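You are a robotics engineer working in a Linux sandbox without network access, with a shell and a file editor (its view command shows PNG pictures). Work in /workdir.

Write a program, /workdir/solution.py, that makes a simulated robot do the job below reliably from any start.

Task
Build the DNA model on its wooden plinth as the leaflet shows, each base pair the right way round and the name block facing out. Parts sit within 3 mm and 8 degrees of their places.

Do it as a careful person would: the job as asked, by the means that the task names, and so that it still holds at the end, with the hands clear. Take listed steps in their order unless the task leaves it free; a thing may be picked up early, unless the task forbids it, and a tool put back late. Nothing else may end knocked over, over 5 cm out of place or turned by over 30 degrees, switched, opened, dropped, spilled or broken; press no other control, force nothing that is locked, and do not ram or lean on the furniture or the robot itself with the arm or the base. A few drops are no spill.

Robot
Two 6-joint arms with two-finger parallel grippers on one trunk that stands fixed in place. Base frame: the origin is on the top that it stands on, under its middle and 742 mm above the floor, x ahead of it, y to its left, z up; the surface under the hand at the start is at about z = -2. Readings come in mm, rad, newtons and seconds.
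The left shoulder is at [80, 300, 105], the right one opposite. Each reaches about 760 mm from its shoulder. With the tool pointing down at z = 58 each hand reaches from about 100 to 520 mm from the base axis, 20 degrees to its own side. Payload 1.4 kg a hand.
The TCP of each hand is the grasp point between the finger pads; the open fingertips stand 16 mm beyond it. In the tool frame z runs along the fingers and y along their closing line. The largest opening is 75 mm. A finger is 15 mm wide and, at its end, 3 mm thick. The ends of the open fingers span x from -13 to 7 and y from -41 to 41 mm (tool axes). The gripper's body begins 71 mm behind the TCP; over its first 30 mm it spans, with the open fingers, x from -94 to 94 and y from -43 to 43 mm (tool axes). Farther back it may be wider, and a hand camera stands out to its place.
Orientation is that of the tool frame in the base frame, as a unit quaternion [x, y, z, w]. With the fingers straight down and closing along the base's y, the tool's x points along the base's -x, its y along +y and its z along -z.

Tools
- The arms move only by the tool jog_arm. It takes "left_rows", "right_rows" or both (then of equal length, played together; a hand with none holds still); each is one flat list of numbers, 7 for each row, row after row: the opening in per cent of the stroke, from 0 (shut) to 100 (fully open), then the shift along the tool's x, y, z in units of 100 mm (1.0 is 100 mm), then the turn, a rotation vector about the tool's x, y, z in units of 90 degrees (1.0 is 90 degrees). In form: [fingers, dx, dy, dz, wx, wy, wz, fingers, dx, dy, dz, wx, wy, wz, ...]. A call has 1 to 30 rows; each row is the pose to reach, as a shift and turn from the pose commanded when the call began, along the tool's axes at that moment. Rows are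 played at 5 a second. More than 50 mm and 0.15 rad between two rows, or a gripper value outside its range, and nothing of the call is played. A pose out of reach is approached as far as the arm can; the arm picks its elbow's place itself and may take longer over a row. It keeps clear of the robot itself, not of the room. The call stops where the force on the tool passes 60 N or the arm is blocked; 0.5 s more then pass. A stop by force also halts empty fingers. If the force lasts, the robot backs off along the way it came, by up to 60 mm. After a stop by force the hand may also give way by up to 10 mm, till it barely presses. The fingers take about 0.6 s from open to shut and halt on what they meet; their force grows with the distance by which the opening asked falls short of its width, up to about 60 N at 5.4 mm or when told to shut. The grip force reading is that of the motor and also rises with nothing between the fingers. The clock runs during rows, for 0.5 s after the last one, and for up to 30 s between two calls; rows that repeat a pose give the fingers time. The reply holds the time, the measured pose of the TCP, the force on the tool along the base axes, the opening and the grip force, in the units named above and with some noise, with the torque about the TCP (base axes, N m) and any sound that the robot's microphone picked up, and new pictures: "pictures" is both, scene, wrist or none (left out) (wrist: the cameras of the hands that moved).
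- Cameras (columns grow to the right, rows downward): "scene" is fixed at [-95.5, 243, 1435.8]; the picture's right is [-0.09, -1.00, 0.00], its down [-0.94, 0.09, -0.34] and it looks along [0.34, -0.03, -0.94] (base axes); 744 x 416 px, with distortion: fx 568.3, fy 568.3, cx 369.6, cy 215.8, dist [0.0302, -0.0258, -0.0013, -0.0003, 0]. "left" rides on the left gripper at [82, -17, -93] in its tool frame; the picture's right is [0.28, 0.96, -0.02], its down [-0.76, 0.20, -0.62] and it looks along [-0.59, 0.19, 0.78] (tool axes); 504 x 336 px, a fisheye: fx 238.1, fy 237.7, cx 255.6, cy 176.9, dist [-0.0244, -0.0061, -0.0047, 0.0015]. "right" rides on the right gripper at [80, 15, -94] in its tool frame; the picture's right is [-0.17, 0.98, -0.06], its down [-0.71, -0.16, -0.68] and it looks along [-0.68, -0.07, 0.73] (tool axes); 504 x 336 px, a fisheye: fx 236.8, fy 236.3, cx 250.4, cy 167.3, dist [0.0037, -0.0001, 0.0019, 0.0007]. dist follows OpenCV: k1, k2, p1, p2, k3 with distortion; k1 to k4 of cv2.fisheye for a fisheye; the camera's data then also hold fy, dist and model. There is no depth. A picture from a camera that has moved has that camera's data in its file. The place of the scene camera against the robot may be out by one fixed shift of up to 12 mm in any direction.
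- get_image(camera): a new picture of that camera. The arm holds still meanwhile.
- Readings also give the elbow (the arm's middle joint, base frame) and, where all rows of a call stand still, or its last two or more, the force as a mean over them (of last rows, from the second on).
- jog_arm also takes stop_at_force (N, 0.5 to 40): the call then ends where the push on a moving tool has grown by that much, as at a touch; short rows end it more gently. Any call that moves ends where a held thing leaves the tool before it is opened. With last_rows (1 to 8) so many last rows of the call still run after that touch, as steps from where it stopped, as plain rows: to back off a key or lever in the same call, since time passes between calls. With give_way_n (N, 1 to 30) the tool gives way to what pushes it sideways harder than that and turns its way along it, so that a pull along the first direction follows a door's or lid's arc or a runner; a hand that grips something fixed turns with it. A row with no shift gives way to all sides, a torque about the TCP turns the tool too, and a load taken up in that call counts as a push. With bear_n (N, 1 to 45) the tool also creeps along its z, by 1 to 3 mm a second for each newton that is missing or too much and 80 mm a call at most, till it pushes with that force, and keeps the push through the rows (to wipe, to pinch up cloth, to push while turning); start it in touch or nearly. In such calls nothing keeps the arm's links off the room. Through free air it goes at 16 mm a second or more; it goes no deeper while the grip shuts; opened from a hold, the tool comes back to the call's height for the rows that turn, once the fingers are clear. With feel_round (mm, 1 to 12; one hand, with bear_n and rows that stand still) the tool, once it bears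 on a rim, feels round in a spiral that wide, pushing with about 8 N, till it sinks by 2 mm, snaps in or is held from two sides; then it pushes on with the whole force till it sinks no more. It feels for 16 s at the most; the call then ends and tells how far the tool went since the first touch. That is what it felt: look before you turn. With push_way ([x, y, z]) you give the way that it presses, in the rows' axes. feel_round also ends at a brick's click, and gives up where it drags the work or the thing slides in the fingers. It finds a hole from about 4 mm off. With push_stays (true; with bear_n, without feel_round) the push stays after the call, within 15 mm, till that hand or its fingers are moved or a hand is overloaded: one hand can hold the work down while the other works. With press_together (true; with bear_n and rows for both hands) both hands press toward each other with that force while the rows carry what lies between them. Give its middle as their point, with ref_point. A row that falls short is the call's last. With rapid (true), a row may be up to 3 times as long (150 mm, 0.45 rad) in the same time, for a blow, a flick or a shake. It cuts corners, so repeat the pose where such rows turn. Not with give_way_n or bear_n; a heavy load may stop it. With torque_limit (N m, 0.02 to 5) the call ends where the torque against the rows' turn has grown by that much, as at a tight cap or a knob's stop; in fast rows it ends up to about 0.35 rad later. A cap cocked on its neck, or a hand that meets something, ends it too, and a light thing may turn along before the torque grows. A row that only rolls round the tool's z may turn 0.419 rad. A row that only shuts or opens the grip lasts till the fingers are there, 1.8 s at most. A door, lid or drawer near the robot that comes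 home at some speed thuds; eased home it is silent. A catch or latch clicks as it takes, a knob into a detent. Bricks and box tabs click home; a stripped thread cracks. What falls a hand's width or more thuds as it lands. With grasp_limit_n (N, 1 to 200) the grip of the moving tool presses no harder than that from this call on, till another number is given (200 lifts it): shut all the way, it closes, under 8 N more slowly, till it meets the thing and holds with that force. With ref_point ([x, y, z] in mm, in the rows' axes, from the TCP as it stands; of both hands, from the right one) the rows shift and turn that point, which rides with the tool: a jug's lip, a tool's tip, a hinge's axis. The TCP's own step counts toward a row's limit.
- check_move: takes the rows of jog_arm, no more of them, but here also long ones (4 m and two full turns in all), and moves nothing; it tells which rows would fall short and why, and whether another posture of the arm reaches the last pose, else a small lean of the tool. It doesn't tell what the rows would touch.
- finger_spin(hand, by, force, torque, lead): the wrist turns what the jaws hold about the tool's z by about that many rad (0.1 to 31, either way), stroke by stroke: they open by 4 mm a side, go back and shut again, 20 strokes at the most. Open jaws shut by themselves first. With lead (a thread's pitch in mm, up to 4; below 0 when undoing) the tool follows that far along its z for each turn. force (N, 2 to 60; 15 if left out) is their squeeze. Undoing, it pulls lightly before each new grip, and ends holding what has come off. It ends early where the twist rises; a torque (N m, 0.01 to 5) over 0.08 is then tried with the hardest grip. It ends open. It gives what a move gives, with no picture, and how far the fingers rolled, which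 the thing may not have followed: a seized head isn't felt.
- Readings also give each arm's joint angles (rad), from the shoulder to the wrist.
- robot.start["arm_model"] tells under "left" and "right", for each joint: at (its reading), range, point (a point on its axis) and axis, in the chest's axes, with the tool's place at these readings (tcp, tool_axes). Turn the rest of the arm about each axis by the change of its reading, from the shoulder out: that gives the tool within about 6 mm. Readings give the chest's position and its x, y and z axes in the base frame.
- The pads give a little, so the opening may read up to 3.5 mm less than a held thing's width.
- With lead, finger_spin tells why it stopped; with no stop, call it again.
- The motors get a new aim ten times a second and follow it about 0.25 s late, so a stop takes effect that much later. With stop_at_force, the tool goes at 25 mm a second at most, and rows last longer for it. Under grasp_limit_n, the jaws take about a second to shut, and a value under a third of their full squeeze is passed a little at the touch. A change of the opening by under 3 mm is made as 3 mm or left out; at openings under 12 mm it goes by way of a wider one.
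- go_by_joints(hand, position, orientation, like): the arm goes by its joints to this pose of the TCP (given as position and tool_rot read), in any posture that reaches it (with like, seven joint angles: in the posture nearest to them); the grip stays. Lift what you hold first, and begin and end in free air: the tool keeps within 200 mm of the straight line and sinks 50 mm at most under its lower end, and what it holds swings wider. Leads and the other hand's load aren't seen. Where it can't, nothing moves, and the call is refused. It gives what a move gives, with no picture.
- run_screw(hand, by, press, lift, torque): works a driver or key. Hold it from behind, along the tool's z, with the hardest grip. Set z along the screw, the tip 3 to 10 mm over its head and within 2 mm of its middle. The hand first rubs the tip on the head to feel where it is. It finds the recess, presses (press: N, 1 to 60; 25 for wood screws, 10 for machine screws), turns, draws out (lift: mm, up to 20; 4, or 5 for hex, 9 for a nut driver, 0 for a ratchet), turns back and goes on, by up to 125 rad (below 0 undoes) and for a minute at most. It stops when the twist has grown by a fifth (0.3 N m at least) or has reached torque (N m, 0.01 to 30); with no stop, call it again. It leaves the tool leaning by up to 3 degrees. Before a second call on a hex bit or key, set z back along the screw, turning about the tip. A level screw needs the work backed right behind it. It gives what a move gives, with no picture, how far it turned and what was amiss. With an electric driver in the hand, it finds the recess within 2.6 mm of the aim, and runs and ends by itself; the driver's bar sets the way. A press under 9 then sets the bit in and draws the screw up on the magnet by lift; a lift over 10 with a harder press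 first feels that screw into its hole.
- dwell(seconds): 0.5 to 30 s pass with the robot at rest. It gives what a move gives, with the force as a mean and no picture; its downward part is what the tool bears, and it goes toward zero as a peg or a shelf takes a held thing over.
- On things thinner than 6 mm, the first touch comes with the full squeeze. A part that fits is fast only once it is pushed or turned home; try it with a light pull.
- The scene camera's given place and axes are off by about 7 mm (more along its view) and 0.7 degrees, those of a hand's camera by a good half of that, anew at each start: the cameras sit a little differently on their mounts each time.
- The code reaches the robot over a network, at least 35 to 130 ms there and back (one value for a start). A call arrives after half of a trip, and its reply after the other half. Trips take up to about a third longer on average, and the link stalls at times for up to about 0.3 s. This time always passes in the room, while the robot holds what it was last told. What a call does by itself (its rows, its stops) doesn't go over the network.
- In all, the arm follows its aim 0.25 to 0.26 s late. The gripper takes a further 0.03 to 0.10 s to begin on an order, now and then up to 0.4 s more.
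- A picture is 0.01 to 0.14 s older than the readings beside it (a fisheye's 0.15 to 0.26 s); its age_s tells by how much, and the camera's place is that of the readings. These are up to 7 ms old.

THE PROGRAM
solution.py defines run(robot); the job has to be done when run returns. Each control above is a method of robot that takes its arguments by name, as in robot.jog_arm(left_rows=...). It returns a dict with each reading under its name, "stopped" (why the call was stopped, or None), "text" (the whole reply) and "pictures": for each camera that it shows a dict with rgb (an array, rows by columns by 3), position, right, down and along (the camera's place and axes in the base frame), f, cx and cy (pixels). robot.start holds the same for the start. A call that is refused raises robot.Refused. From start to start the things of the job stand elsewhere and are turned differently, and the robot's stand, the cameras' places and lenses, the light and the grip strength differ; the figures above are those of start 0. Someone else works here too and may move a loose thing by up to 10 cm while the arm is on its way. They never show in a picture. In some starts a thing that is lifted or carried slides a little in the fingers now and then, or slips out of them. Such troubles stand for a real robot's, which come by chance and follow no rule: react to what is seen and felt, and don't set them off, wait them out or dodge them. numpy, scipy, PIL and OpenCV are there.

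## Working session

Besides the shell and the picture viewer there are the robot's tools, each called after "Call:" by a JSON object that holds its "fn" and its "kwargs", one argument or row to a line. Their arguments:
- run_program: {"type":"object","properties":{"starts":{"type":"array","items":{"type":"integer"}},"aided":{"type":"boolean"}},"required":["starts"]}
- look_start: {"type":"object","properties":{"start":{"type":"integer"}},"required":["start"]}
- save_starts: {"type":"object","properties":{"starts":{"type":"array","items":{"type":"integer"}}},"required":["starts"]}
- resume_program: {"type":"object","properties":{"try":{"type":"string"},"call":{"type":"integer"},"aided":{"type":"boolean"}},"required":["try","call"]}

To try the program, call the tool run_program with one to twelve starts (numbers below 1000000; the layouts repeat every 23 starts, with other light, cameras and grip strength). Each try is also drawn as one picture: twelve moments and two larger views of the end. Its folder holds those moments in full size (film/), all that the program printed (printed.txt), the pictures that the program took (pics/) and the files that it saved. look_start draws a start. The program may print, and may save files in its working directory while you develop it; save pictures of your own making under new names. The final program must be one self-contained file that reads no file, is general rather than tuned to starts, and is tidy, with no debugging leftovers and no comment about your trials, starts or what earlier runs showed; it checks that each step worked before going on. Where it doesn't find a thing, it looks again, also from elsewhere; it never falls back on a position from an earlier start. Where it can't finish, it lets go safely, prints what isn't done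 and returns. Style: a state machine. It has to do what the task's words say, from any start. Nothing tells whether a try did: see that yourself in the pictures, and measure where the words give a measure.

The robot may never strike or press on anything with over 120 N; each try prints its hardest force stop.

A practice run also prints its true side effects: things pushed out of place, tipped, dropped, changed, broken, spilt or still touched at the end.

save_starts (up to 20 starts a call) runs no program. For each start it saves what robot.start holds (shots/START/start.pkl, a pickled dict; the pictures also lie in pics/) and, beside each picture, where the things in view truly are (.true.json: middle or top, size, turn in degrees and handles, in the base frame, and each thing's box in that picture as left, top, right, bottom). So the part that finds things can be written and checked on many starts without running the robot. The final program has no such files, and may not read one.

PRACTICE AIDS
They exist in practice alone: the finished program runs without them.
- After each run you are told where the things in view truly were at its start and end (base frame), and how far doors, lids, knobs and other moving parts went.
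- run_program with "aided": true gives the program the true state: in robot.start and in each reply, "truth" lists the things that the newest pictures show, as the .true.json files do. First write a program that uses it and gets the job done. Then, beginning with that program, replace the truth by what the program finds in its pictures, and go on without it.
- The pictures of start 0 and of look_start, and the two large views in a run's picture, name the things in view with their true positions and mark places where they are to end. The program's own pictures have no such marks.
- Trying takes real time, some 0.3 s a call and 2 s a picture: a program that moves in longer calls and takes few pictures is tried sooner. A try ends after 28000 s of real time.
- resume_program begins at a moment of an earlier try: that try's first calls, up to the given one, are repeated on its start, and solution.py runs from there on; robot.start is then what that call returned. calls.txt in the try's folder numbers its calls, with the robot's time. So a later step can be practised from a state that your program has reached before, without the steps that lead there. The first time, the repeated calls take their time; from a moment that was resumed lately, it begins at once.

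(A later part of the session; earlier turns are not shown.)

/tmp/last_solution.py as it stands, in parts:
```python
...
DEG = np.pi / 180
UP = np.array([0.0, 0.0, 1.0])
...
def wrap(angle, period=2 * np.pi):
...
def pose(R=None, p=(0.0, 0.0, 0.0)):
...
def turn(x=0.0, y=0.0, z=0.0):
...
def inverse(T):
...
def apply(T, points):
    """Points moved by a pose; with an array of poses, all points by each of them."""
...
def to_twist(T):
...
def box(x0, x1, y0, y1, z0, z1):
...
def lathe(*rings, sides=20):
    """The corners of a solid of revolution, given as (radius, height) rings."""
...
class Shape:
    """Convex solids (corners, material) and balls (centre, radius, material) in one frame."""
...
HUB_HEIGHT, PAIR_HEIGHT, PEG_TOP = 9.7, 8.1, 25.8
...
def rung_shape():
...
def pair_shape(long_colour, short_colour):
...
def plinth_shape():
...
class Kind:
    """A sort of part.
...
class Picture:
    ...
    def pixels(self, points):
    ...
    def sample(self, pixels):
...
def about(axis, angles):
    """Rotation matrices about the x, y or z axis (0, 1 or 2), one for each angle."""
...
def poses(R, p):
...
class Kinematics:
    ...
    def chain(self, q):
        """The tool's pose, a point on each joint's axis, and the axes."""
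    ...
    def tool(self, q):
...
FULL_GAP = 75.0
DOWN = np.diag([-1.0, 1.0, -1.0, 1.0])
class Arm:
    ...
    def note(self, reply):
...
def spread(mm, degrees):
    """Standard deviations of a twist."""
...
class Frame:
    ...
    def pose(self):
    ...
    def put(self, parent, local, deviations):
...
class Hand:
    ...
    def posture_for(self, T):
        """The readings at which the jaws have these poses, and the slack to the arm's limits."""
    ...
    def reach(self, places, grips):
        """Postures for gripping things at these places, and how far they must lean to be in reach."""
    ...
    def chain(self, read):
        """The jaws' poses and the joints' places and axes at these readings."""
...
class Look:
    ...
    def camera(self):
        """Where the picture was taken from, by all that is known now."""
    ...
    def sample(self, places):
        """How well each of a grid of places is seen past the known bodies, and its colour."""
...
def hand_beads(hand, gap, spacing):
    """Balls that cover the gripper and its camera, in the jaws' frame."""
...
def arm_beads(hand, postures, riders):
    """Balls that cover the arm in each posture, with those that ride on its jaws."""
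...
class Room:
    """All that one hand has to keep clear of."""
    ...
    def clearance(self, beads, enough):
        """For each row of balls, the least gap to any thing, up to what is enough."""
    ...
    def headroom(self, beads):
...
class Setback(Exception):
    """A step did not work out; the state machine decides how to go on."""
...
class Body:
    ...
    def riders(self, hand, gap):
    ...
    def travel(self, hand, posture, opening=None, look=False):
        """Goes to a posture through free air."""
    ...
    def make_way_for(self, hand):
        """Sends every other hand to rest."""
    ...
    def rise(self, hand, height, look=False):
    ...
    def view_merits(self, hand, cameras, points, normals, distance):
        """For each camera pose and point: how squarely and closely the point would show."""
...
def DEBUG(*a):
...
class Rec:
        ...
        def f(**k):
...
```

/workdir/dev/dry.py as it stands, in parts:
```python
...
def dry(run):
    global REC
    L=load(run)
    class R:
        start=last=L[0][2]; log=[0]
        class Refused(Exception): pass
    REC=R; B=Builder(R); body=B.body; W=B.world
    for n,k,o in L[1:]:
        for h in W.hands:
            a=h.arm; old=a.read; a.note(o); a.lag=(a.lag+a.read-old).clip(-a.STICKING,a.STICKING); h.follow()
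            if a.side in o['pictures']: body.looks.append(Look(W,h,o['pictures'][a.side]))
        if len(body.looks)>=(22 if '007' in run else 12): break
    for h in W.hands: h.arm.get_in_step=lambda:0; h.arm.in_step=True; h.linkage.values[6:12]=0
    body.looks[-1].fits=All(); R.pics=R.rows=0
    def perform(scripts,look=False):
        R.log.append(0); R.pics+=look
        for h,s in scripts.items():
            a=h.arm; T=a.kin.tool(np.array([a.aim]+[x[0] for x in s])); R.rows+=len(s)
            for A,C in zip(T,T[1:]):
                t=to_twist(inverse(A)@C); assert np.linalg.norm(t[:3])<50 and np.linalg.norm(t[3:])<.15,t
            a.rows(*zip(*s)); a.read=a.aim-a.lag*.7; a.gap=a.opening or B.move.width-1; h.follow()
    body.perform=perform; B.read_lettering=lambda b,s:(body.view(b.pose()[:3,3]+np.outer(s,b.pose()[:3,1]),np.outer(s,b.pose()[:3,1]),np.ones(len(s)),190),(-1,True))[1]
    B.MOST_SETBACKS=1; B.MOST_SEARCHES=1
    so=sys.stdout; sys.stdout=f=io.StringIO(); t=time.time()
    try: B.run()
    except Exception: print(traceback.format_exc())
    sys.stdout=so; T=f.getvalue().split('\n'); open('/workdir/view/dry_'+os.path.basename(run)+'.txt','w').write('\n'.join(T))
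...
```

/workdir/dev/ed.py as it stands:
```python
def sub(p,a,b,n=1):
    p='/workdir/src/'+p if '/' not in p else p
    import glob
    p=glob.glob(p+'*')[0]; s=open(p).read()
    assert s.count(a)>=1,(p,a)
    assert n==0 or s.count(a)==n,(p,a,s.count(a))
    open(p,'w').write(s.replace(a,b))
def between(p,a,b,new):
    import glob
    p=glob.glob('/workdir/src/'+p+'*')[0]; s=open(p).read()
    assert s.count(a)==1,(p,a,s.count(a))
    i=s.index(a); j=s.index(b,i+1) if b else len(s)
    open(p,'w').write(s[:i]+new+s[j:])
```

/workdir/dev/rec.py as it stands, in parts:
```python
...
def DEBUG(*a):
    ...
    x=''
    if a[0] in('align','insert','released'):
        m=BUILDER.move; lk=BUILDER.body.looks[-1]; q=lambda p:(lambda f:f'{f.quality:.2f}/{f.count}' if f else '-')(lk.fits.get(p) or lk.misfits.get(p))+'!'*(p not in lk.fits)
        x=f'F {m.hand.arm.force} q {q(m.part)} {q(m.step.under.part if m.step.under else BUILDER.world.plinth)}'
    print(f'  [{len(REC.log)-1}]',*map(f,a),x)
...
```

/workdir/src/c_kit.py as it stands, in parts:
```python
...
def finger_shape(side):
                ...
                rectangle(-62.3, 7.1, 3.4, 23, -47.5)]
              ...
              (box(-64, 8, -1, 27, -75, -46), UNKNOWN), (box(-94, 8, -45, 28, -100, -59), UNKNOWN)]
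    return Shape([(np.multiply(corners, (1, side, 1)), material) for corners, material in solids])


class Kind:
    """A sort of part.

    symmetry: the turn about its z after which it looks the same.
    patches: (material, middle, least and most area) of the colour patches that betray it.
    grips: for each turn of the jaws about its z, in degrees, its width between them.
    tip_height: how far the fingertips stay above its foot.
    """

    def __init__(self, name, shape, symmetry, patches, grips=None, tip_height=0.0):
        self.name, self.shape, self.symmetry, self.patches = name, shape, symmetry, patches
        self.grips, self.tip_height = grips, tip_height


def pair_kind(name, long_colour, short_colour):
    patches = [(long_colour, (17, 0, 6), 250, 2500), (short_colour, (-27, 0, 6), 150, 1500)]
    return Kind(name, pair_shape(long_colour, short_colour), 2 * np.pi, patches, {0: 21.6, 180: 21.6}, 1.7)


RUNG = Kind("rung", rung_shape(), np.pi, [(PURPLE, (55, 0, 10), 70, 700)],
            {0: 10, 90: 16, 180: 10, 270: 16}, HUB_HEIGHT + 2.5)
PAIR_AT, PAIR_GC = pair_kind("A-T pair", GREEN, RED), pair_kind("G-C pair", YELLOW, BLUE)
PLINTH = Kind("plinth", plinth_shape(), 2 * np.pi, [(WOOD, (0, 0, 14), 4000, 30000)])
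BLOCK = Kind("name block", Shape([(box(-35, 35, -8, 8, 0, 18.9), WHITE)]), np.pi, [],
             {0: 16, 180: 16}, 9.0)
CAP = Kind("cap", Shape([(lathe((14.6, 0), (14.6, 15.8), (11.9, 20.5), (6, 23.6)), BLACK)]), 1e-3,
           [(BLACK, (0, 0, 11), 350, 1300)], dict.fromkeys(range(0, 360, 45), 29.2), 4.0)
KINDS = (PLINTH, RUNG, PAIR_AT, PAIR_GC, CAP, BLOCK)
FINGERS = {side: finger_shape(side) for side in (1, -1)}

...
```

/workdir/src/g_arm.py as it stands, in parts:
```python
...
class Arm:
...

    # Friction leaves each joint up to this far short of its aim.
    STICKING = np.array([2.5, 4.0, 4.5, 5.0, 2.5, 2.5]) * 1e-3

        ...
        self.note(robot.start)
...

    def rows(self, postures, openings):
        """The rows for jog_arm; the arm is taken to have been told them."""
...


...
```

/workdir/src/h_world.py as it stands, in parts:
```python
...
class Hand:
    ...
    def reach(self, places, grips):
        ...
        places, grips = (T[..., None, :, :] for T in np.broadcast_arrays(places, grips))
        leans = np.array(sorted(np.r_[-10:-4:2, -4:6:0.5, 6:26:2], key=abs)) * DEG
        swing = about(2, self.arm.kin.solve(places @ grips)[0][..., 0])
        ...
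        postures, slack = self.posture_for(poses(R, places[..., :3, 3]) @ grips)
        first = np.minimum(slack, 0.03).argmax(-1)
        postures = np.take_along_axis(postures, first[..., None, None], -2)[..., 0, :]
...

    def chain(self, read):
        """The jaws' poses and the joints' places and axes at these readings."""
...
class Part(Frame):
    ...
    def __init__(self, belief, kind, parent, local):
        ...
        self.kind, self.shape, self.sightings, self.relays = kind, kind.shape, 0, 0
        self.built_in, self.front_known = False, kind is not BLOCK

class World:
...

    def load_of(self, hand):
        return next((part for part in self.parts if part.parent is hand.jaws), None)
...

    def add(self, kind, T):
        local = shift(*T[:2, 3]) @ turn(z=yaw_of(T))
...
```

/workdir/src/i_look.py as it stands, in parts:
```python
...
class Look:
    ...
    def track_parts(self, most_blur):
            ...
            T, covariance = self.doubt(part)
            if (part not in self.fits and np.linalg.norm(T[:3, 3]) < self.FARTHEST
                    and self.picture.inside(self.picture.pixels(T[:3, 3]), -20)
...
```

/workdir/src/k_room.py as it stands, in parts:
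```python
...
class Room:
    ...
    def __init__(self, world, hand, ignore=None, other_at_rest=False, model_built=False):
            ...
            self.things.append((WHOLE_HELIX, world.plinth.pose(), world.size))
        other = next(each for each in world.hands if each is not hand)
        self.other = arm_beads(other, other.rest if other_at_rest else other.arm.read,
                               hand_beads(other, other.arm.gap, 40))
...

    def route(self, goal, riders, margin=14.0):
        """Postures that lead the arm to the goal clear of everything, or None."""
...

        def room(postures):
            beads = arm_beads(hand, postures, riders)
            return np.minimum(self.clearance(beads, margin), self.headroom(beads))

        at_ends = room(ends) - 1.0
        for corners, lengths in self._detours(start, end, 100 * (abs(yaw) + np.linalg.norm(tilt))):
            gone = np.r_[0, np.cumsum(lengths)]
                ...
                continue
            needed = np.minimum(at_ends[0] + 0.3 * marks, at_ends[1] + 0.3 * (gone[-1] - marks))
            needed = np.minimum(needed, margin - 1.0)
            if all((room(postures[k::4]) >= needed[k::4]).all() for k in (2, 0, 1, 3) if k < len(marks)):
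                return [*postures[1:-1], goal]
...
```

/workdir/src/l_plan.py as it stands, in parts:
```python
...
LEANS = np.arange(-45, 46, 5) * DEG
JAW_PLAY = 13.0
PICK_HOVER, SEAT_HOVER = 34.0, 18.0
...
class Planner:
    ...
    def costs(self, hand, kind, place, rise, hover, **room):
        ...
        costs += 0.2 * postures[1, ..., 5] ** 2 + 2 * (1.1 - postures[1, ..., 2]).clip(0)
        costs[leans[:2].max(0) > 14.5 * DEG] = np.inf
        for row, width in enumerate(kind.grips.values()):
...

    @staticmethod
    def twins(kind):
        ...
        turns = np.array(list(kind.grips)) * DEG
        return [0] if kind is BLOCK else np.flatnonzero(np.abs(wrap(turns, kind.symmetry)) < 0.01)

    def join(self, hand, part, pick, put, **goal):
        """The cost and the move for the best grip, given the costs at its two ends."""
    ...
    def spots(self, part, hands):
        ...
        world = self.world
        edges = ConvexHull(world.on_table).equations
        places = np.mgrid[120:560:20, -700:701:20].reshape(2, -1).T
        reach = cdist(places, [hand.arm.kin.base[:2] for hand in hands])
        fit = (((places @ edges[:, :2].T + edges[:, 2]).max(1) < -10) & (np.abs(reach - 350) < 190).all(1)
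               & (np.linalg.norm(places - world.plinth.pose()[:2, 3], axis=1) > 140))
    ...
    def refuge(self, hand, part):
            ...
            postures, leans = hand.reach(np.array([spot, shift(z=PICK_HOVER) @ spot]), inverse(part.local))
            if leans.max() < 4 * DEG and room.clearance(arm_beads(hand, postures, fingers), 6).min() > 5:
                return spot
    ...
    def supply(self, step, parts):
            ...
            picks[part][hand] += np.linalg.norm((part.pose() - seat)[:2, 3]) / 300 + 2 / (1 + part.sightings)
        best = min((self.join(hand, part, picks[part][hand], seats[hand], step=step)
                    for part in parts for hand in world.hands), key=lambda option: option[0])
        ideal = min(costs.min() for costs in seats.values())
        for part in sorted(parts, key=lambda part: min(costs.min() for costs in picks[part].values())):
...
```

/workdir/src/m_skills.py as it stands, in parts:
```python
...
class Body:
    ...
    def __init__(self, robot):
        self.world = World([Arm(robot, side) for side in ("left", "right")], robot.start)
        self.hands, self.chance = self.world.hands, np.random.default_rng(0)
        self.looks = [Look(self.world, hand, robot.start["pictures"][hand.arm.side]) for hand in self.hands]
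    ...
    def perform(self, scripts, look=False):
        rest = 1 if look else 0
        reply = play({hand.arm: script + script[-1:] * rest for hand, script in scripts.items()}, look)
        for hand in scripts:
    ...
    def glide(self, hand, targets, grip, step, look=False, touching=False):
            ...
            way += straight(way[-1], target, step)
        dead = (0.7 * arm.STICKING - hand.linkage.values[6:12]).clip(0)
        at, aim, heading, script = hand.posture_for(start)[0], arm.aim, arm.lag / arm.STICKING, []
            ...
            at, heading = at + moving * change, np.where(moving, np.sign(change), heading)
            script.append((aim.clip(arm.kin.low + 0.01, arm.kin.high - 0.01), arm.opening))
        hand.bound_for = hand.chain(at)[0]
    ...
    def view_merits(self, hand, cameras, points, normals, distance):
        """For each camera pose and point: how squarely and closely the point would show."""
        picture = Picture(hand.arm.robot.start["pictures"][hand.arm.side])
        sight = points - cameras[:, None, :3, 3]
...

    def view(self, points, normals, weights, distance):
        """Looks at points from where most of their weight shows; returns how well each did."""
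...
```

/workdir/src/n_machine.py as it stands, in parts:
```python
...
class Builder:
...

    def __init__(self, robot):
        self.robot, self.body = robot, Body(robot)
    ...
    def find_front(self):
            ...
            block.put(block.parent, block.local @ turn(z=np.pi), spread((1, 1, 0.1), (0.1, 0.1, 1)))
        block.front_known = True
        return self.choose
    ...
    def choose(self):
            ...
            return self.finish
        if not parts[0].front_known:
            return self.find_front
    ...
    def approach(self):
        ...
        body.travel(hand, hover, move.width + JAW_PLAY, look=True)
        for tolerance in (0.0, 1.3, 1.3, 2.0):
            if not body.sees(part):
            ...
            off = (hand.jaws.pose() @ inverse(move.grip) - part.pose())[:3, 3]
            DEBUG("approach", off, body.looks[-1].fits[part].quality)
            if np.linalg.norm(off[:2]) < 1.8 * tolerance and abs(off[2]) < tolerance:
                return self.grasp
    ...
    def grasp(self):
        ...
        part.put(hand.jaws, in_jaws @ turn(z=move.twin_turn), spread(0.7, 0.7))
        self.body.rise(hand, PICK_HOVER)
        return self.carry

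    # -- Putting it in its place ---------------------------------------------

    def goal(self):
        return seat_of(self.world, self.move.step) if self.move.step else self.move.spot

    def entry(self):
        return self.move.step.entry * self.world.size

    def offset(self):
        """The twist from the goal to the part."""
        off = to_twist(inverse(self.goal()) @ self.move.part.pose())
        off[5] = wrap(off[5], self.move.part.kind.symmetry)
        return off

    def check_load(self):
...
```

```bash
cd /workdir && PYTHONPATH=dev python - <<'E'
from ed import *
# arm: rows are only booked once played
between('g_','    # Friction leaves','    def __init__','''    # Friction leaves each joint about this far short of its aim.
    STICKING = np.array([1.8, 4.8, 4.6, 4.5, 2.6, 2.3]) * 1e-3

''')
between('g_','    def rows(self',None,'''    def rows(self, script):
        back, rows = inverse(self.kin.tool(self.aim)), []
        for posture, opening in script:
            twist = to_twist(back @ self.kin.tool(posture))
            rows += [100 * opening / FULL_GAP, *twist[:3] / 100, *twist[3:] / (90 * DEG)]
        return [float(value) for value in rows]

    def played(self, script, reply):
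        self.note(reply)
        for posture, self.opening in script:
            self.lag = (self.lag + posture - self.aim).clip(-self.STICKING, self.STICKING)
            self.aim = posture
        if reply["stopped"]:
            self.aim, self.in_step = self.read, False


def play(robot, scripts, look=False):
    """Plays a list of (posture, opening) on each arm at once, and returns the last reply."""
    length = max(len(script) for script in scripts.values())
    for first in range(0, length, 30):
        pieces = {arm: (script + script[-1:] * length)[first:min(first + 30, length)]
                  for arm, script in scripts.items()}
        call = {"pictures": "wrist"} if look and first + 30 >= length else {}
        reply = robot.jog_arm(**call, **{arm.side + "_rows": arm.rows(pieces[arm]) for arm in pieces})
        for arm in pieces:
            arm.played(pieces[arm], reply)
        if reply["stopped"]:
            break
    return reply


''')
sub('m_','reply = play({','reply = play(self.robot, {')
sub('m_','''        self.hands, self.chance =''','''        self.robot, self.hands, self.chance =''')
sub('m_','= self.world.hands, np.random','= robot, self.world.hands, np.random')
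sub('m_','hand.arm.robot.start','self.robot.start')
between('m_','        dead = (0.7','            script.append','''        dead = (arm.STICKING - hand.linkage.values[6:12]).clip(0)
        stray = (0.0 if touching else 0.5) * (arm.aim - arm.lag - arm.read)
        at, aim, heading, script = hand.posture_for(start)[0], arm.aim, arm.lag / arm.STICKING, []
        for posture in hand.reach(np.array(way[1:]), grip)[0]:
            change = posture - at
            moving = (np.abs(change) > 8e-4) | (change * heading > 0.6 * np.abs(change))
            aim = aim + moving * (change - stray + (np.sign(change) - heading) * dead)
            at, heading, stray = at + moving * change, np.where(moving, np.sign(change), heading), stray * ~moving
''')
between('h_','        first = np.minimum(slack','    def chain','''        best = (np.minimum(slack, 0.04) - 0.2 * np.abs(leans)).argmax(-1)[..., None]
        in_reach = np.take_along_axis(slack, best, -1)[..., 0] >= 0.03
        return (np.take_along_axis(postures, best[..., None], -2)[..., 0, :],
                np.where(in_reach, np.abs(leans[best[..., 0]]), np.inf))

''')
sub('h_','np.array(sorted(np.r_[-10:-4:2, -4:6:0.5, 6:26:2], key=abs)) * DEG','np.r_[-10:-4:2, -4:6:0.5, 6:26:2] * DEG')
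sub('l_','costs[leans[:2].max(0) > 14.5 * DEG] = np.inf','costs[(leans[:2].max(0) > 14.5 * DEG) | (np.abs(postures[..., 5]).max(0) > MOST_ROLL)] = np.inf')
sub('l_','JAW_PLAY = 13.0','JAW_PLAY, MOST_ROLL = 13.0, 1.93')
sub('l_','''            if leans.max() < 4 * DEG and room.clearance(arm_beads(hand, postures, fingers), 6).min() > 5:''','''            if (leans.max() < 4 * DEG and np.abs(postures[:, 5]).max() < MOST_ROLL
                    and room.clearance(arm_beads(hand, postures, fingers), 16).min() > 15):''')
# a wide berth round the helix
between('k_','        def room(postures)','        for corners','''        def room(postures):
            beads = arm_beads(hand, postures, riders)
            return np.c_[self.clearance(beads, margin), self.headroom(beads), self.berth(beads)]

        at_ends = room(ends) - 1.0
''')
sub('k_','''            needed = np.minimum(at_ends[0] + 0.3 * marks, at_ends[1] + 0.3 * (gone[-1] - marks))
            needed = np.minimum(needed, margin - 1.0)
''','''            from_ends = np.array([marks, gone[-1] - marks])[..., None]
            needed = np.minimum((at_ends[:, None] + from_ends * (0.3, 0.3, 0.1)).min(0), margin - 1.0)
''')
sub('k_','''    def route(self, goal''','''    def berth(self, beads):
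        """The gap to a wide column round the helix, which the least touch may topple."""
        outside = np.linalg.norm(beads[..., :2] - self.peak[:2], axis=-1) - 88
        return (np.maximum(outside, beads[..., 2] - self.peak[2]) - beads[..., 3]).min(-1)

    def route(self, goal''')
sub('k_','''        other = next(each for each in world.hands if each is not hand)
''','''        self.peak = max((apply(part.pose(), UP * part.shape.high[2] * world.size) for part in world.parts
                         if part.built_in and part.kind is not BLOCK), key=lambda p: p[2], default=-99 * UP)
        other = world.other(hand)
''')
sub('h_','''    def load_of(self''','''    def other(self, hand):
        return self.hands[1 - self.hands.index(hand)]

    def load_of(self''')
# kinds: symmetry for the eye and for the fit
between('c_','class Kind','KINDS = (','''class Kind:
    """A sort of part.

    symmetry, fit_symmetry: the turn about its z after which it looks, and sits, the same.
    patches: (material, middle, least and most area) of the colour patches that betray it.
    grips: for each turn of the jaws about its z, in degrees, its width between them.
    tip_height: how far the fingertips stay above its foot.
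    """

    def __init__(self, name, shape, symmetries, patches, grips=None, tip_height=0.0):
        self.name, self.shape, self.patches = name, shape, patches
        self.symmetry, self.fit_symmetry = np.multiply(symmetries, DEG)
        self.grips, self.tip_height = grips, tip_height


def pair_kind(name, long_colour, short_colour):
    patches = [(long_colour, (17, 0, 6), 250, 2500), (short_colour, (-27, 0, 6), 150, 1500)]
    return Kind(name, pair_shape(long_colour, short_colour), (360, 360), patches, {0: 21.6, 180: 21.6}, 1.7)


RUNG = Kind("rung", rung_shape(), (180, 180), [(PURPLE, (55, 0, 10), 70, 700)],
            {0: 10, 90: 16, 180: 10, 270: 16}, HUB_HEIGHT + 2.5)
PAIR_AT, PAIR_GC = pair_kind("A-T pair", GREEN, RED), pair_kind("G-C pair", YELLOW, BLUE)
PLINTH = Kind("plinth", plinth_shape(), (360, 360), [(WOOD, (0, 0, 14), 4000, 30000)])
BLOCK = Kind("name block", Shape([(box(-35, 35, -8, 8, 0, 18.9), WHITE)]), (180, 360), [],
             {0: 16, 180: 16}, 9.0)
CAP = Kind("cap", Shape([(lathe((14.6, 0), (14.6, 15.8), (11.9, 20.5), (6, 23.6)), BLACK)]), (0.1, 180),
           [(BLACK, (0, 0, 11), 350, 1300)], dict.fromkeys(range(0, 360, 30), 29.2), 4.0)
''')
sub('h_','self.built_in, self.front_known = False, kind is not BLOCK','self.built_in, self.turn_known = False, kind.symmetry == kind.fit_symmetry')
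sub('l_','return [0] if kind is BLOCK else np.flatnonzero(np.abs(wrap(turns, kind.symmetry)) < 0.01)','return np.flatnonzero(np.abs(wrap(turns, kind.fit_symmetry)) < 0.01)')
sub('l_','''        best = min((self.join(hand, part, picks[part][hand], seats[hand], step=step)
                    for part in parts for hand in world.hands), key=lambda option: option[0])''','''        best = min((self.join(hand, part, picks[part][hand], seats[hand], step=step)
                    for part in parts for hand in world.hands if part.turn_known),
                   key=lambda option: option[0], default=(np.inf, None))''')
sub('n_','block.front_known = True','block.turn_known = True')
sub('n_','if not parts[0].front_known:','if step.kind is BLOCK and not parts[0].turn_known:')
sub('n_','kind.symmetry)','kind.fit_symmetry)')
sub('n_','(0.0, 1.3, 1.3, 2.0)','(0.0, 2.0, 2.2, 2.5, 3.2)')
sub('n_','< 1.8 * tolerance','< 1.4 * tolerance')
sub('n_','''        self.body.rise(hand, PICK_HOVER)
        return self.carry
''','''        self.body.rise(hand, PICK_HOVER)
        return self.carry if part.turn_known else self.find_slot

    def find_slot(self):
        """Shows the cap's underside to the other hand's camera, to learn how its slot lies."""
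        hand, cap = self.move.hand, self.move.part
        for _ in range(4):
            self.body.present(hand, cap)
            yaw, match = slot_in(self.body.looks[-1], cap)
            DEBUG("slot", yaw / DEG, match)
            self.body.make_way_for(hand)
            if match > 0.6:
                cap.put(hand.jaws, cap.local @ turn(z=yaw), spread(0.7, 0.7))
                self.move.spot, cap.turn_known = self.move.spot @ turn(z=yaw), True
                return self.carry
        raise Setback("the slot in the cap does not show")
''')
sub('i_','''            if (part not in self.fits and np''','''            if (part not in self.fits and part.parent is not self.world.other(self.hand).jaws
                    and np''')
between('m_','    def view(self',None,'''    def free_postures(self, hand, most_lean, most_sideways, count):
        """Postures, drawn at random, that hold the hand well clear of everything."""
        bearing, radius, z, lean, sideways, roll = self.chance.uniform(
            (-1.5, 130, 60, -0.2, -most_sideways, -1.6), (1.5, 540, 330, most_lean, most_sideways, 1.6),
            (count, 6)).T
        R = about(2, bearing) @ about(1, -lean) @ about(0, sideways) @ about(2, roll) @ DOWN[:3, :3]
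        p = np.c_[hand.arm.kin.base[:2] + np.c_[radius * np.cos(bearing), radius * np.sin(bearing)], z]
        postures, slack = hand.posture_for(poses(R, p))
        postures = postures[slack > 0.1]
        room = Room(self.world, hand, other_at_rest=True)
        beads = arm_beads(hand, postures, hand_beads(hand, FULL_GAP, 40))
        return postures[np.min([room.clearance(beads, 36), room.headroom(beads), room.berth(beads)], 0) > 35]

    def view(self, points, normals, weights, distance):
        """Looks at points from where most of their weight shows; returns how well each did."""
        options = []
        for hand in self.hands:
            postures = self.free_postures(hand, 1.2, 0.5, 1500)
            merits = self.view_merits(hand, hand.chain(postures)[0] @ hand.camera.local, points, normals, distance)
            worth = merits @ weights / (20 + np.abs(postures - hand.arm.aim).sum(1))
            options += [(worth[k], hand, postures[k], merits[k]) for k in np.argsort(-worth)[:3]]
        for _, hand, posture, merits in sorted(options, key=lambda option: -option[0]):
            self.make_way_for(hand)
            if self.route(hand, posture, FULL_GAP):
                self.travel(hand, posture, FULL_GAP, look=True)
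                return merits
        raise Setback("there is no clear way to a place to look from")

    def present(self, hand, part):
        """Turns the underside of a held part to the other hand's camera, low over the table."""
        viewer = self.world.other(hand)
        holds, views = self.free_postures(hand, 2.0, 1.4, 5000), self.free_postures(viewer, 1.5, 1.0, 2500)
        places = hand.chain(holds)[0] @ part.local
        low = (places[:, 2, 3] < 180) & (np.abs(places[:, 1, 3]) < 300) & self.world.is_table(places[:, :2, 3])
        holds, places = holds[low], places[low]
        cameras = viewer.chain(views)[0] @ viewer.camera.local
        worth = self.view_merits(viewer, cameras, places[:, :3, 3], -0.7 * places[:, :3, 2], 150) ** 2
        worth /= 100 + places[:, 2, 3]
        for view, hold in zip(*np.unravel_index(np.argsort(-worth, axis=None)[:3000], worth.shape)):
            own = arm_beads(hand, holds[hold], self.riders(hand, hand.arm.gap))
            other = arm_beads(viewer, views[view], self.riders(viewer, FULL_GAP))
            if ((cdist(own[:, :3], other[:, :3]) - own[:, 3:] - other[:, 3]).min() > 45
                    and self.route(hand, holds[hold], 0.0)):
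                self.travel(hand, holds[hold])
                self.travel(viewer, views[view], FULL_GAP, look=True)
                return
        raise Setback("the hands cannot meet to look under the %s" % part.kind.name)


''')
sub('h_','''    def add(self, kind, T)''','''    def is_table(self, places):
        """Whether these places (x, y) lie between things that have been seen on the table."""
        edges = ConvexHull(self.on_table).equations
        return (places @ edges[:, :2].T + edges[:, 2]).max(1) < -10

    def add(self, kind, T)''')
sub('l_','        edges = ConvexHull(world.on_table).equations\n','')
sub('l_','((places @ edges[:, :2].T + edges[:, 2]).max(1) < -10)','world.is_table(places)')
open('src/j_leaflet.py','a').write('''def slot_in(look, cap):
    """The turn of the slot in the cap's underside, and how well a dark slot matches the picture."""
    T, size = inverse(look.hand.camera.pose()) @ cap.pose(), look.world.size
    grid = np.mgrid[-26:26.1:0.5, -26:26.1:0.5, 0:1][..., 0].transpose(1, 2, 0)
    shade = look.picture.sample(look.picture.pixels(apply(T, grid * size))).mean(2)
    shade = cv2.GaussianBlur(shade.astype(float), (0, 0), 1.2)
    face = grid[26:-26, 26:-26]
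    disc = (np.linalg.norm(face, axis=2) < 12.5) / (np.linalg.norm(face, axis=2) < 12.5).sum()
    variance = cv2.filter2D(shade ** 2, -1, disc) - cv2.filter2D(shade, -1, disc) ** 2
    matches = {}
    for yaw in np.arange(-90, 90, 2) * DEG:
        outside = ((np.abs(face @ about(2, yaw))[..., :2] - (8.3, 5.4)).max(2) / 0.8).clip(-1, 1)
        pattern = outside - (outside * disc).sum()
        match = cv2.filter2D(shade, -1, pattern * disc) / np.sqrt((pattern ** 2 * disc).sum() * (variance + 1e-5))
        matches[yaw] = match[26:-26, 26:-26].max()
    return max(matches.items(), key=lambda item: item[1])


''')
E
sed -i 's/a.rows(\*zip(\*s)); a.read/a.note=lambda r:0; a.played(s,{"stopped":None}); a.read/; s/    B.MOST_SETBACKS=1;/    globals()["slot_in"]=lambda l,c:(.7,.9); B.MOST_SETBACKS=1;/' dev/dry.py
(python dev/dry.py 007_start3 007_start1 007_start8 010_start4 & python dev/dry.py 010_start6 010_start10 010_start11 010_start12; wait)
```

```text
010_start6 t 5 moves 1 pics 7 rows 110 worst 0 [] KeyError: <__main__.Part object at 0x7f4ed1ede4c0>
007_start3 t 6 moves 1 pics 7 rows 122 worst 17.73 [] KeyError: <__main__.Part object at 0x7f301e51e6d0>
010_start10 t 5 moves 1 pics 7 rows 114 worst 6.76 [] KeyError: <__main__.Part object at 0x7f4ed1edf120>
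007_start1 t 7 moves 1 pics 7 rows 104 worst 0 [] KeyError: <__main__.Part object at 0x7f301e51f960>
010_start11 t 5 moves 1 pics 7 rows 132 worst 5.17 [] KeyError: <__main__.Part object at 0x7f4ecfbf8470>
010_start12 t 5 moves 1 pics 7 rows 112 worst 3.91 [] KeyError: <__main__.Part object at 0x7f4ecfbf9860>
  [0] LOSE rung [600. 575.  -6.] 1 
007_start8 t 6 moves 1 pics 7 rows 139 worst 6.88 [] KeyError: <__main__.Part object at 0x7f301e51e410>
010_start4 t 5 moves 1 pics 7 rows 111 worst 4.1 [] KeyError: <__main__.Part object at 0x7f301c3a90d0>
```

```bash
cd /workdir && sed -i 's/DEBUG("approach", off, body.looks\[-1\].fits\[part\].quality)/DEBUG("approach", off)/' src/n_machine.py && sed -i "s/in('align','insert','released')/in('approach','align','insert','released')/" dev/rec.py && sed -i 's/{q(m.step.under.part if m.step.under else/{q(m.step.under.part if m.step and m.step.under else/' dev/rec.py
(python dev/dry.py 007_start3 007_start1 007_start8 010_start4 & python dev/dry.py 010_start6 010_start10 010_start11 010_start12; wait)
```

```text
010_start6 t 34 moves 19 pics 113 rows 1554 worst 4.0 ['Setback: there is no clear way for the left arm', 'Setback: there is no clear way for the left arm'] Not done: base pair 8, rung 9, base pair
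007_start3 t 43 moves 22 pics 135 rows 1949 worst 17.73 [] The model is built.
010_start10 t 43 moves 23 pics 139 rows 2056 worst 7.53 [] The model is built.
007_start1 t 41 moves 23 pics 125 rows 1855 worst 6.09 ['Setback: there is no clear way for the left arm', 'Setback: there is no clear way for the left arm'] Not done: rung 9, base pair 9, cap.
010_start11 t 45 moves 23 pics 139 rows 2041 worst 8.55 [] The model is built.
  [0] LOSE rung [600. 575.  -6.] 1 
007_start8 t 43 moves 23 pics 139 rows 2038 worst 6.88 [] The model is built.
010_start12 t 45 moves 24 pics 145 rows 1996 worst 5.86 ['Setback: there is no clear way for the right arm', 'Setback: there is no clear way for the right arm'] The model is built.
010_start4 t 39 moves 23 pics 139 rows 1958 worst 6.4 [] The model is built.
```

```bash
cd /workdir && PYTHONPATH=dev python - <<'E'
from ed import *
between('k_','            if all((room(postures[k::4])','    @staticmethod','''            if (room(postures[2::4]) < needed[2::4] - (0, 0, 60))[:-1].any() if len(marks) > 2 else False:
                continue
            lack = (needed - room(postures)).clip(0)
            if not lack[:, :2].any():
                found.append((lack[:, 2] @ lack[:, 2], [*postures[1:-1], goal]))
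                if found[-1][0] < 10 or len(found) > 25:
                    break
        DEBUG("route", at_ends.ravel().round().tolist(), [round(f[0]) for f in found]) if not found or found[-1][0] >= 10 else 0
        return min(found, key=lambda option: option[0])[1] if found else None

''')
sub('k_','at_ends = room(ends) - 1.0','at_ends, found = room(ends) - 1.0, []')
sub('k_','if (room(postures[2::4]) < needed[2::4] - (0, 0, 60))[:-1].any() if len(marks) > 2 else False:','if (room(postures[1::4]) < needed[1::4])[:, :2].any():')
E
(python dev/dry.py 007_start1 007_start3 & python dev/dry.py 010_start6 010_start12; wait); grep -h -B1 route view/dry_{007_start1,007_start3,010_start6,010_start12}.txt | cut -c1-200
```

```text
010_start6 t 47 moves 24 pics 143 rows 2125 worst 7.13 [] The model is built.
007_start1 t 54 moves 26 pics 151 rows 2355 worst 6.09 [] The model is built.
010_start12 t 41 moves 23 pics 139 rows 1919 worst 5.86 [] The model is built.
007_start3 t 42 moves 22 pics 135 rows 1936 worst 17.73 [] The model is built.
[35] t=0 MOVE left A-T pair [406.  84.  -1.] -> base pair 1 w 23.1 lean -5
  [35] route [13.0, 88.0, 11.0, 13.0, 35.0, 51.0] [2377, 1835, 1751, 1660, 1666, 1586, 1596, 2188, 1628, 1610, 2094, 1433, 1255, 1431, 1292, 1090, 970, 1172, 1458, 863, 1821, 1249, 2114, 756, 909, 128
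--
  [37] approach [-0.19  0.07 -0.78] F [ 0.3  0.  -0.2] q - -
  [39] route [13.0, 36.0, 53.0, 13.0, 94.0, 17.0] [3802, 2359, 2062, 2497, 2431, 1866, 2645, 2454, 1721, 1880, 1839, 1536, 2322, 2015, 2754, 2494, 1740, 1546, 2000, 2273, 1726, 2014, 1262, 4683, 2047,
--
  [103] approach [-0.16  0.07 -0.37] F [ 0.3  0.  -0.2] q - -
  [105] route [13.0, 36.0, 73.0, 13.0, 155.0, 17.0] [1878, 2277, 7257, 3905, 3211, 2508, 5372, 1439, 3407, 1425, 1234, 3423, 1300, 3341, 2470, 3588, 2278, 2542, 2182, 1746, 825, 3091, 2921, 1960, 2617
--
[123] t=0 MOVE left G-C pair [181.  74.  -1.] -> base pair 5 w 23.1 lean -5
  [123] route [13.0, 167.0, 9.0, 13.0, 35.0, 19.0] [12956, 12487, 9002, 11254, 1020, 7160, 9515, 4760, 7009, 9619, 7932, 41, 59, 4367, 9308, 226, 1973, 257, 6305, 1095, 3356, 13002, 3733, 2672, 6022, 
--
[153] t=0 MOVE right A-T pair [240.   0.  -1.] -> base pair 6 w 23.1 lean -40
  [153] route [13.0, 29.0, 29.0, 13.0, 142.0, 61.0] [11643, 5390, 6141, 2246, 12465, 6649, 10061, 324, 4160, 11944, 9223, 3622, 7421, 305, 11128, 1164, 10533, 591, 43, 12508, 356, 15346, 13439, 2567, 
--
  [201] approach [0.05 0.29 0.61] F [ 0.3  0.  -0.2] q - -
  [203] route [13.0, 31.0, 35.0, 13.0, 208.0, 17.0] [2176, 1885, 3055, 2623, 2604, 3114, 1603, 3605, 3257, 1590, 4712, 2681, 4958, 4544, 2842, 2815, 2599, 4229, 2698, 4122, 3414, 3694, 3057, 2165, 134
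--
[209] t=0 MOVE right A-T pair [ 238. -118.   -1.] -> [220.   0.] w 23.1 lean 0
  [209] route [13.0, 208.0, 10.0, 13.0, 143.0, 56.0] [1896, 3873, 3115, 2648, 5069, 2272, 1383, 2165, 2470, 273, 2592, 1870, 1934, 3440, 1728, 349, 584, 188, 1459, 1772, 941, 467, 132, 1702, 483, 83] 
--
[231] t=0 MOVE left rung [ 250. -229.   -1.] -> rung 9 w 10.7 lean -35
  [231] route [13.0, 212.0, 8.0, 13.0, 46.0, -11.0] [7287, 4766, 8227, 4026, 12733, 17731, 8075, 9555, 13850, 874, 5031, 23071, 12882, 2037, 7410, 6012, 10162, 6727, 4607, 5297, 7514, 1860, 223, 4326,
--
  [233] approach [ 0.54 -0.12  0.68] F [ 0.3  0.  -0.2] q - -
  [235] route [13.0, 31.0, -12.0, 13.0, 200.0, 17.0] [7251, 10698, 10394, 3741, 7439, 8766, 441, 3379, 3357, 11334, 9918, 2783, 4005, 1295, 8804, 8152, 4925, 12680, 9198, 12160, 4158, 7043, 13973, 653
--
  [264] approach [-0.17  0.03 -0.22] F [ 0.1 -0.6  0.3] q - -
  [267] route [13.0, 142.0, 56.0, 13.0, 209.0, 39.0] [10258, 11193, 9260, 10573, 4294, 9073, 6761, 3666, 9298, 4463, 2885, 3895, 466, 11284, 6933, 1423, 2043, 820, 1817, 2397, 4831, 963, 4468, 3770, 7
  [268] slot 40.11 0.90 
  [268] route [13.0, 209.0, 39.0, 13.0, 142.0, 56.0] [8384, 12045, 10913, 8653, 492, 6644, 4215, 3841, 6003, 8272, 165, 1379, 1530, 4583, 792, 6863, 2222, 8704, 5427, 4122, 218, 1239, 3076, 507, 284, 
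--
[273] t=0 MOVE left cap [200.  -0.  -1.] -> cap w 31.3 lean -25
  [274] route [13.0, 142.0, 56.0, 13.0, 37.0, 11.0] [23420, 27417, 7157, 22377, 43] 
--
  [276] approach [-0.43  0.02 -0.37] F [ 0.3  0.  -0.2] q - -
  [278] route [13.0, 36.0, 11.0, 13.0, 208.0, 16.0] [3420, 2517, 2109, 5553, 13330, 6295, 5859, 7874, 4133, 1872, 3359, 6239, 3977, 2139, 1080, 6412, 17271, 930, 5076] 
--
  [284] released [ 0.  0. -0.] [-0. -0.  0.] F [ 0.3  0.  -0.2] q - -
  [284] route [12.0, 208.0, 3.0, 13.0, 142.0, 56.0] [1752, 2585, 2395, 2158, 5024, 494, 5054, 1572, 551, 3368, 8652, 4550, 1043, 10627, 3937, 5922, 1752, 33, 308, 344, 2336, 651, 39, 5519, 6037, 247] 
--
[37] t=0 MOVE right rung [434. -44.  -7.] -> rung 2 w 15.4 lean -10
  [37] route [13.0, 81.0, 12.0, 13.0, 45.0, 38.0] [1243, 623, 1138, 476, 606, 1144, 735, 823, 279, 937, 1094, 54, 1389, 1634, 367, 313, 30, 538, 2116, 504, 1262, 65, 149, 2298, 612, 351] 
--
  [39] approach [-0.23 -0.1  -1.08] F [0.7 0.2 0.9] q 0.00/0 -
  [41] route [13.0, 37.0, 18.0, 13.0, 86.0, 17.0] [3590, 3767, 3142, 3157, 2866, 1993, 1981, 2458, 4822, 3762, 1814, 1171, 2669, 1255, 2250, 1654, 3295, 3072, 1804, 2522, 1849, 1208, 2371, 2840, 1761,
--
  [60] approach [-0.36 -0.45 -0.73] F [0.7 0.2 0.9] q - 0.00/0
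  [62] route [13.0, 36.0, 107.0, 13.0, 104.0, 17.0] [755, 633, 726, 207, 307, 139, 930, 896, 79, 395, 680, 748, 939, 593, 860, 816, 333, 331, 582, 17, 619, 395, 23, 743, 772, 448] 
--
  [81] approach [-0.34 -0.04 -0.32] F [0.7 0.2 0.9] q - -
  [83] route [13.0, 35.0, 97.0, 13.0, 122.0, 17.0] [590, 72, 840, 665, 287, 145, 248, 90, 779, 853, 802, 31, 711, 316, 394, 664, 1048, 78, 386, 189, 52, 20, 242, 585, 945, 814] 
--
  [91] approach [-0.21  0.01 -0.31] F [0.7 0.2 0.9] q - -
  [93] route [13.0, 35.0, 153.0, 13.0, 140.0, 17.0] [1035, 1119, 1192, 1294, 1049, 1962, 815, 1517, 453, 863, 749, 1082, 1002, 967, 1158, 1005, 786, 884, 1070, 1079, 992, 961, 1598, 1152, 891, 1040] 
--
  [102] approach [-0.12  0.12 -0.83] F [0.7 0.2 0.9] q - -
  [104] route [13.0, 37.0, 172.0, 13.0, 140.0, 17.0] [1747, 1326, 1111, 489, 660, 843, 852, 789, 1469, 916, 43, 959, 112, 570, 525, 571, 600, 718, 694, 771, 739, 551, 670, 446, 1438, 664] 
--
[110] t=0 MOVE right G-C pair [ 469. -426.   -7.] -> base pair 5 w 20.8 lean -5
  [110] route [13.0, 151.0, 10.0, 13.0, 35.0, 76.0] [5284, 3516, 2560, 1264, 2500, 2067, 4243, 1281, 3188, 3658, 3942, 1403, 1360, 6310, 2423, 1015, 270, 3001, 3718, 1537, 2237, 2377, 1417, 48, 523, 4
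--
  [112] approach [-0.2   0.01 -0.8 ] F [0.7 0.2 0.9] q - -
  [114] route [13.0, 36.0, 76.0, 13.0, 159.0, 17.0] [2053, 2870, 1128, 3092, 744, 3020, 1901, 2452, 2976, 4697, 1946, 3272, 1896, 3728, 1040, 949, 804, 722, 1890, 1841, 2067, 1742, 571, 566, 1176, 945
--
[131] t=0 MOVE right A-T pair [ 236. -348.   -7.] -> base pair 6 w 20.8 lean -5
  [131] route [13.0, 169.0, 10.0, 13.0, 35.0, 18.0] [2801, 1375, 1552, 5824, 1606, 723, 229, 313, 771, 462, 1248, 180, 1633, 201, 1507, 1053, 103, 216, 2202, 29, 260, 493, 330, 805, 702, 376] 
--
[165] t=0 MOVE left rung [499. 179.  -7.] -> rung 8 w 9.6 lean -45
  [165] route [13.0, 189.0, 11.0, 13.0, 150.0, 154.0] [711, 644, 73, 262, 278, 380, 406, 229, 348, 421, 331, 353, 359, 154, 591, 418, 69, 353, 356, 145, 212, 531, 110, 424, 90, 296] 
--
  [179] approach [-0.08  0.16 -0.27] F [0.7 0.2 0.9] q - -
  [181] route [13.0, 35.0, 71.0, 13.0, 211.0, 16.0] [16769, 13715, 18872, 15539, 14969, 12620, 17291, 21633, 13001, 7507, 16997, 13406, 5628, 1924, 11596, 13297, 9423, 14765, 6855, 15913, 11821, 7542,
--
[189] t=0 MOVE left rung [424. 298.  -7.] -> [240.  20.] w 9.6 lean 0
  [189] route [13.0, 208.0, 12.0, 13.0, 150.0, 154.0] [923, 795, 598, 568, 774, 614, 609, 686, 747, 566, 339, 927, 417, 591, 524, 61, 134, 292, 468, 607, 1397, 525, 195, 227, 602, 36] 
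--
  [211] approach [-0.09  0.17 -0.41] F [0.7 0.2 0.9] q - -
  [213] route [13.0, 36.0, 149.0, 13.0, 227.0, 16.0] [6354, 8322, 5819, 8439, 6208, 3457, 7998, 5403, 214, 5953, 6057, 251, 4407, 4371, 6049, 6565, 3946, 6368, 1430, 2182, 2132, 1639, 2591, 2691, 4756
--
  [233] approach [-0.44  0.06 -0.73] F [0.7 0.2 0.9] q - -
  [235] route [13.0, 36.0, 163.0, 13.0, 227.0, 17.0] [1112, 1012, 1767, 1075, 861, 2912, 1173, 1181, 1065, 153, 2550, 1319, 2659, 1293, 663, 1169, 2402, 924, 2250, 210, 1183, 1875, 995, 184, 574, 2151
--
  [48] approach [-0.59 -0.03 -0.69] F [1.4 0.4 1.3] q - -
  [50] route [13.0, 36.0, 70.0, 13.0, 90.0, 17.0] [1173, 1245, 1143, 910, 1152, 965, 1066, 704, 842, 440, 512, 723, 1307, 600, 837, 503, 139, 620, 1038, 1134, 442, 871, 730, 800, 625, 90] 
--
  [79] approach [-0.41  0.45 -0.7 ] F [1.4 0.4 1.3] q - -
  [81] route [13.0, 36.0, 95.0, 13.0, 128.0, 17.0] [1440, 1093, 1881, 519, 388, 1649, 1670, 1051, 6448, 1942, 2401, 2288, 136, 880, 393, 812, 1141, 491, 1137, 2436, 369, 1127, 601, 1102, 504, 20] 
--
  [90] approach [-0.55 -0.24 -0.69] F [1.4 0.4 1.3] q - -
  [92] route [13.0, 36.0, 90.0, 13.0, 128.0, 17.0] [388, 784, 2176, 2397, 2272, 2226, 1741, 181, 922, 625, 2509, 876, 1791, 1007, 643, 2019, 2437, 370, 868, 1825, 1169, 1939, 1589, 2199, 2295, 2749] 
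--
  [100] approach [-0.25  0.47 -0.8 ] F [1.4 0.4 1.3] q - -
  [102] route [13.0, 36.0, 60.0, 13.0, 147.0, 17.0] [1871, 2300, 1814, 1521, 1143, 2262, 834, 1891, 1677, 1241, 326, 1813, 246, 362, 1856, 1395, 158, 1236, 2145, 1536, 2739, 651, 4318, 991, 384, 1806]
--
  [112] approach [-0.32 -0.38 -0.46] F [1.4 0.4 1.3] q - -
  [114] route [13.0, 35.0, 30.0, 13.0, 147.0, 17.0] [5866, 6159, 4678, 6776, 3165, 8446, 3909, 3945, 4571, 7359, 4560, 4908, 2952, 4544, 3050, 5197, 1906, 450, 5499, 4203, 2545, 5299, 3835, 972, 5190,
--
  [132] approach [-0.43  0.4  -0.74] F [1.4 0.4 1.3] q - -
  [134] route [13.0, 36.0, 52.0, 13.0, 166.0, 17.0] [4289, 3459, 2498, 3376, 3197, 3050, 717, 3171, 11, 1221, 2635, 151, 11416, 2399, 1134, 574, 1679, 417, 3028, 251, 834, 1223, 247, 296, 246, 1231] 
--
  [154] approach [-0.19 -0.11 -0.46] F [1.4 0.4 1.3] q - -
  [156] route [13.0, 37.0, 2.0, 13.0, 184.0, 16.0] [10560, 11358, 6979, 8158, 10927, 10470, 5942, 5591, 1232, 7135, 6663, 7225, 1664, 9588, 3903, 2480, 3516, 9236, 2010, 2621, 390, 7040, 855, 122, 778
--
  [188] approach [-0.25  0.06 -0.88] F [1.4 0.4 1.3] q - -
  [190] route [13.0, 37.0, 86.0, 13.0, 205.0, 17.0] [1580, 1129, 597, 2413, 585, 1164, 1061, 433, 869, 1495, 3313, 317, 1253, 2598, 316, 1265, 1492, 2496, 2669, 625, 1249, 2552, 1488, 2864, 1457, 2195
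--
  [198] approach [-0.22 -0.01 -0.57] F [1.4 0.4 1.3] q - -
  [200] route [13.0, 37.0, -14.0, 13.0, 33.0, 7.0] [459, 1359, 2530, 1099, 5443, 2154, 5619, 1901, 1834, 4730, 5132, 6250, 7223, 11973, 14452, 11052, 3995, 13603, 717] 
--
[204] t=0 MOVE left A-T pair [380.  80.  -3.] -> base pair 8 w 21.9 lean -15
  [204] route [13.0, 29.0, 7.0, 13.0, 35.0, -2.0] [12483, 8399, 4176, 17073, 11127, 3494, 7115, 1112, 1375, 1207, 4532, 4456] 
--
  [255] approach [ 0.18  0.26 -0.42] F [1.4 0.4 1.3] q 0.00/0 -
  [257] route [13.0, 36.0, 8.0, 13.0, 223.0, 17.0] [10155, 6142, 9256, 464, 7651, 13487, 4536, 11683, 9904, 7526, 5997, 10191, 1055, 11072, 3676, 8916, 449, 8933, 3566, 4436, 13322, 3991, 1566, 6918, 
--
  [39] approach [-0.1  -0.28 -0.51] F [ 0.3 -0.6  0.1] q - -
  [41] route [13.0, 35.0, 60.0, 13.0, 87.0, 17.0] [689, 559, 540, 716, 551, 337, 352, 535, 649, 693, 762, 606, 530, 335, 204, 503, 391, 324, 392, 304, 257, 288, 286, 492, 418, 739] 
--
  [61] approach [0.19 0.2  0.51] F [ 0.3 -0.6  0.1] q - -
  [63] route [13.0, 32.0, 23.0, 13.0, 106.0, 17.0] [4482, 3648, 4451, 4991, 4051, 3814, 2775, 3296, 4768, 3954, 1670, 869, 2261, 2874, 2748, 3779, 4216, 2242, 1599, 2562, 2955, 4141, 2627, 919, 1506, 
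--
[69] t=0 MOVE right G-C pair [ 335. -206.   -6.] -> base pair 3 w 21.2 lean 0
  [69] route [13.0, 118.0, 11.0, 13.0, 35.0, 4.0] [6801, 6175, 6957, 5746, 2981, 2684, 5196, 9397, 6291, 2060, 2645, 2774, 6517, 6251, 2695, 6954, 4584, 1688, 4735, 4938, 3059, 2366, 2142, 4583, 4637,
--
  [71] approach [-0.14 -0.04 -0.34] F [ 0.3 -0.6  0.1] q - -
  [73] route [13.0, 36.0, 7.0, 13.0, 124.0, 17.0] [6435, 9732, 2357, 4960, 12220, 4912, 3940, 1437, 8299, 1983, 3497, 4339, 3301, 6266, 1112, 2155, 4081, 4553, 1990, 9547, 36, 4925, 5445, 2589, 7238, 
--
  [82] approach [-0.11 -0.08 -0.54] F [ 0.3 -0.6  0.1] q - -
  [84] route [13.0, 37.0, 78.0, 13.0, 124.0, 17.0] [1213, 943, 1062, 661, 1392, 699, 556, 558, 1365, 1244, 717, 260, 1030, 1376, 665, 926, 1318, 69, 210, 1165, 135, 44, 1198, 515, 233, 991] 
--
  [104] approach [-0.62  0.23 -0.8 ] F [ 0.5 -0.2  0.9] q - -
  [106] route [13.0, 36.0, 92.0, 13.0, 143.0, 17.0] [4495, 5726, 4908, 5787, 2639, 3123, 5020, 2225, 4702, 3987, 2635, 5829, 1726, 2562, 2308, 4550, 4993, 1417, 4874, 4609, 3641, 1472, 5256, 2045, 252
--
  [115] approach [-0.64  0.19 -0.78] F [ 0.3 -0.6  0.1] q - -
  [117] route [13.0, 36.0, 78.0, 13.0, 161.0, 17.0] [2688, 3525, 2075, 4284, 2429, 4006, 2620, 2275, 2224, 2920, 970, 4670, 1776, 3423, 1677, 2804, 654, 2727, 661, 1469, 2513, 2416, 2202, 1442, 1330, 
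--
  [126] approach [-0.52  0.08 -0.96] F [ 0.3 -0.6  0.1] q - -
  [128] route [13.0, 37.0, 167.0, 13.0, 161.0, 17.0] [1667, 1834, 6749, 1726, 1001, 704, 1298, 1733, 1575, 1497, 2509, 1423, 865, 1405, 613, 1390, 1062, 249, 459, 1304, 883, 960, 1291, 495, 1591, 1528
--
[142] t=0 MOVE right A-T pair [ 379. -220.   -6.] -> base pair 6 w 21.2 lean -10
  [142] route [13.0, 29.0, -15.0, 13.0, 35.0, -17.0] [1193, 1145, 2014, 2199, 1830, 2106, 1935, 1937, 1831, 1916, 2207, 1444, 2001, 1825, 1530, 1882, 1850, 1663, 2132, 1484, 1706, 2573, 1334, 1633, 19
--
  [224] approach [-0.19 -0.03 -0.31] F [ 0.3 -0.6  0.1] q - -
  [226] route [13.0, 35.0, 225.0, 13.0, 223.0, 15.0] [2570, 201, 997, 2181, 3144, 1737, 2861, 2911, 1099, 2336, 1107, 3385, 2880, 2871, 135, 565, 706, 1641, 870, 414, 1367, 869, 531, 2085, 1789, 1944]
--
[234] t=0 MOVE right cap [ 531. -208.   -6.] -> [ 420. -300.] w 28.7 lean -15
  [234] route [13.0, 222.0, 12.0, 13.0, 37.0, 51.0] [336, 4156, 4484, 3130, 3171, 12814, 291, 6194, 4939, 1744, 4793, 3609, 4928, 3916, 25, 11477, 8235, 42, 298, 687, 74, 745, 41, 1146, 489, 5651] 
--
  [240] slot 40.11 0.90 
  [241] route [13.0, 47.0, 40.0, 13.0, 33.0, 94.0] [5908, 3447, 4507, 129, 2219, 3529, 9438, 3092, 405, 1618] 
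--
  [247] approach [-0.26  0.13 -0.87] F [ 0.3 -0.6  0.1] q - -
  [249] route [13.0, 36.0, 68.0, 13.0, 220.0, 17.0] [6337, 9386, 5295, 6216, 2268, 5412, 7545, 2327, 2737, 4381, 5155, 1889, 9196, 3989, 6688, 1377, 5118, 3015, 5008, 1829, 4687, 2775, 1621, 5323, 668
```

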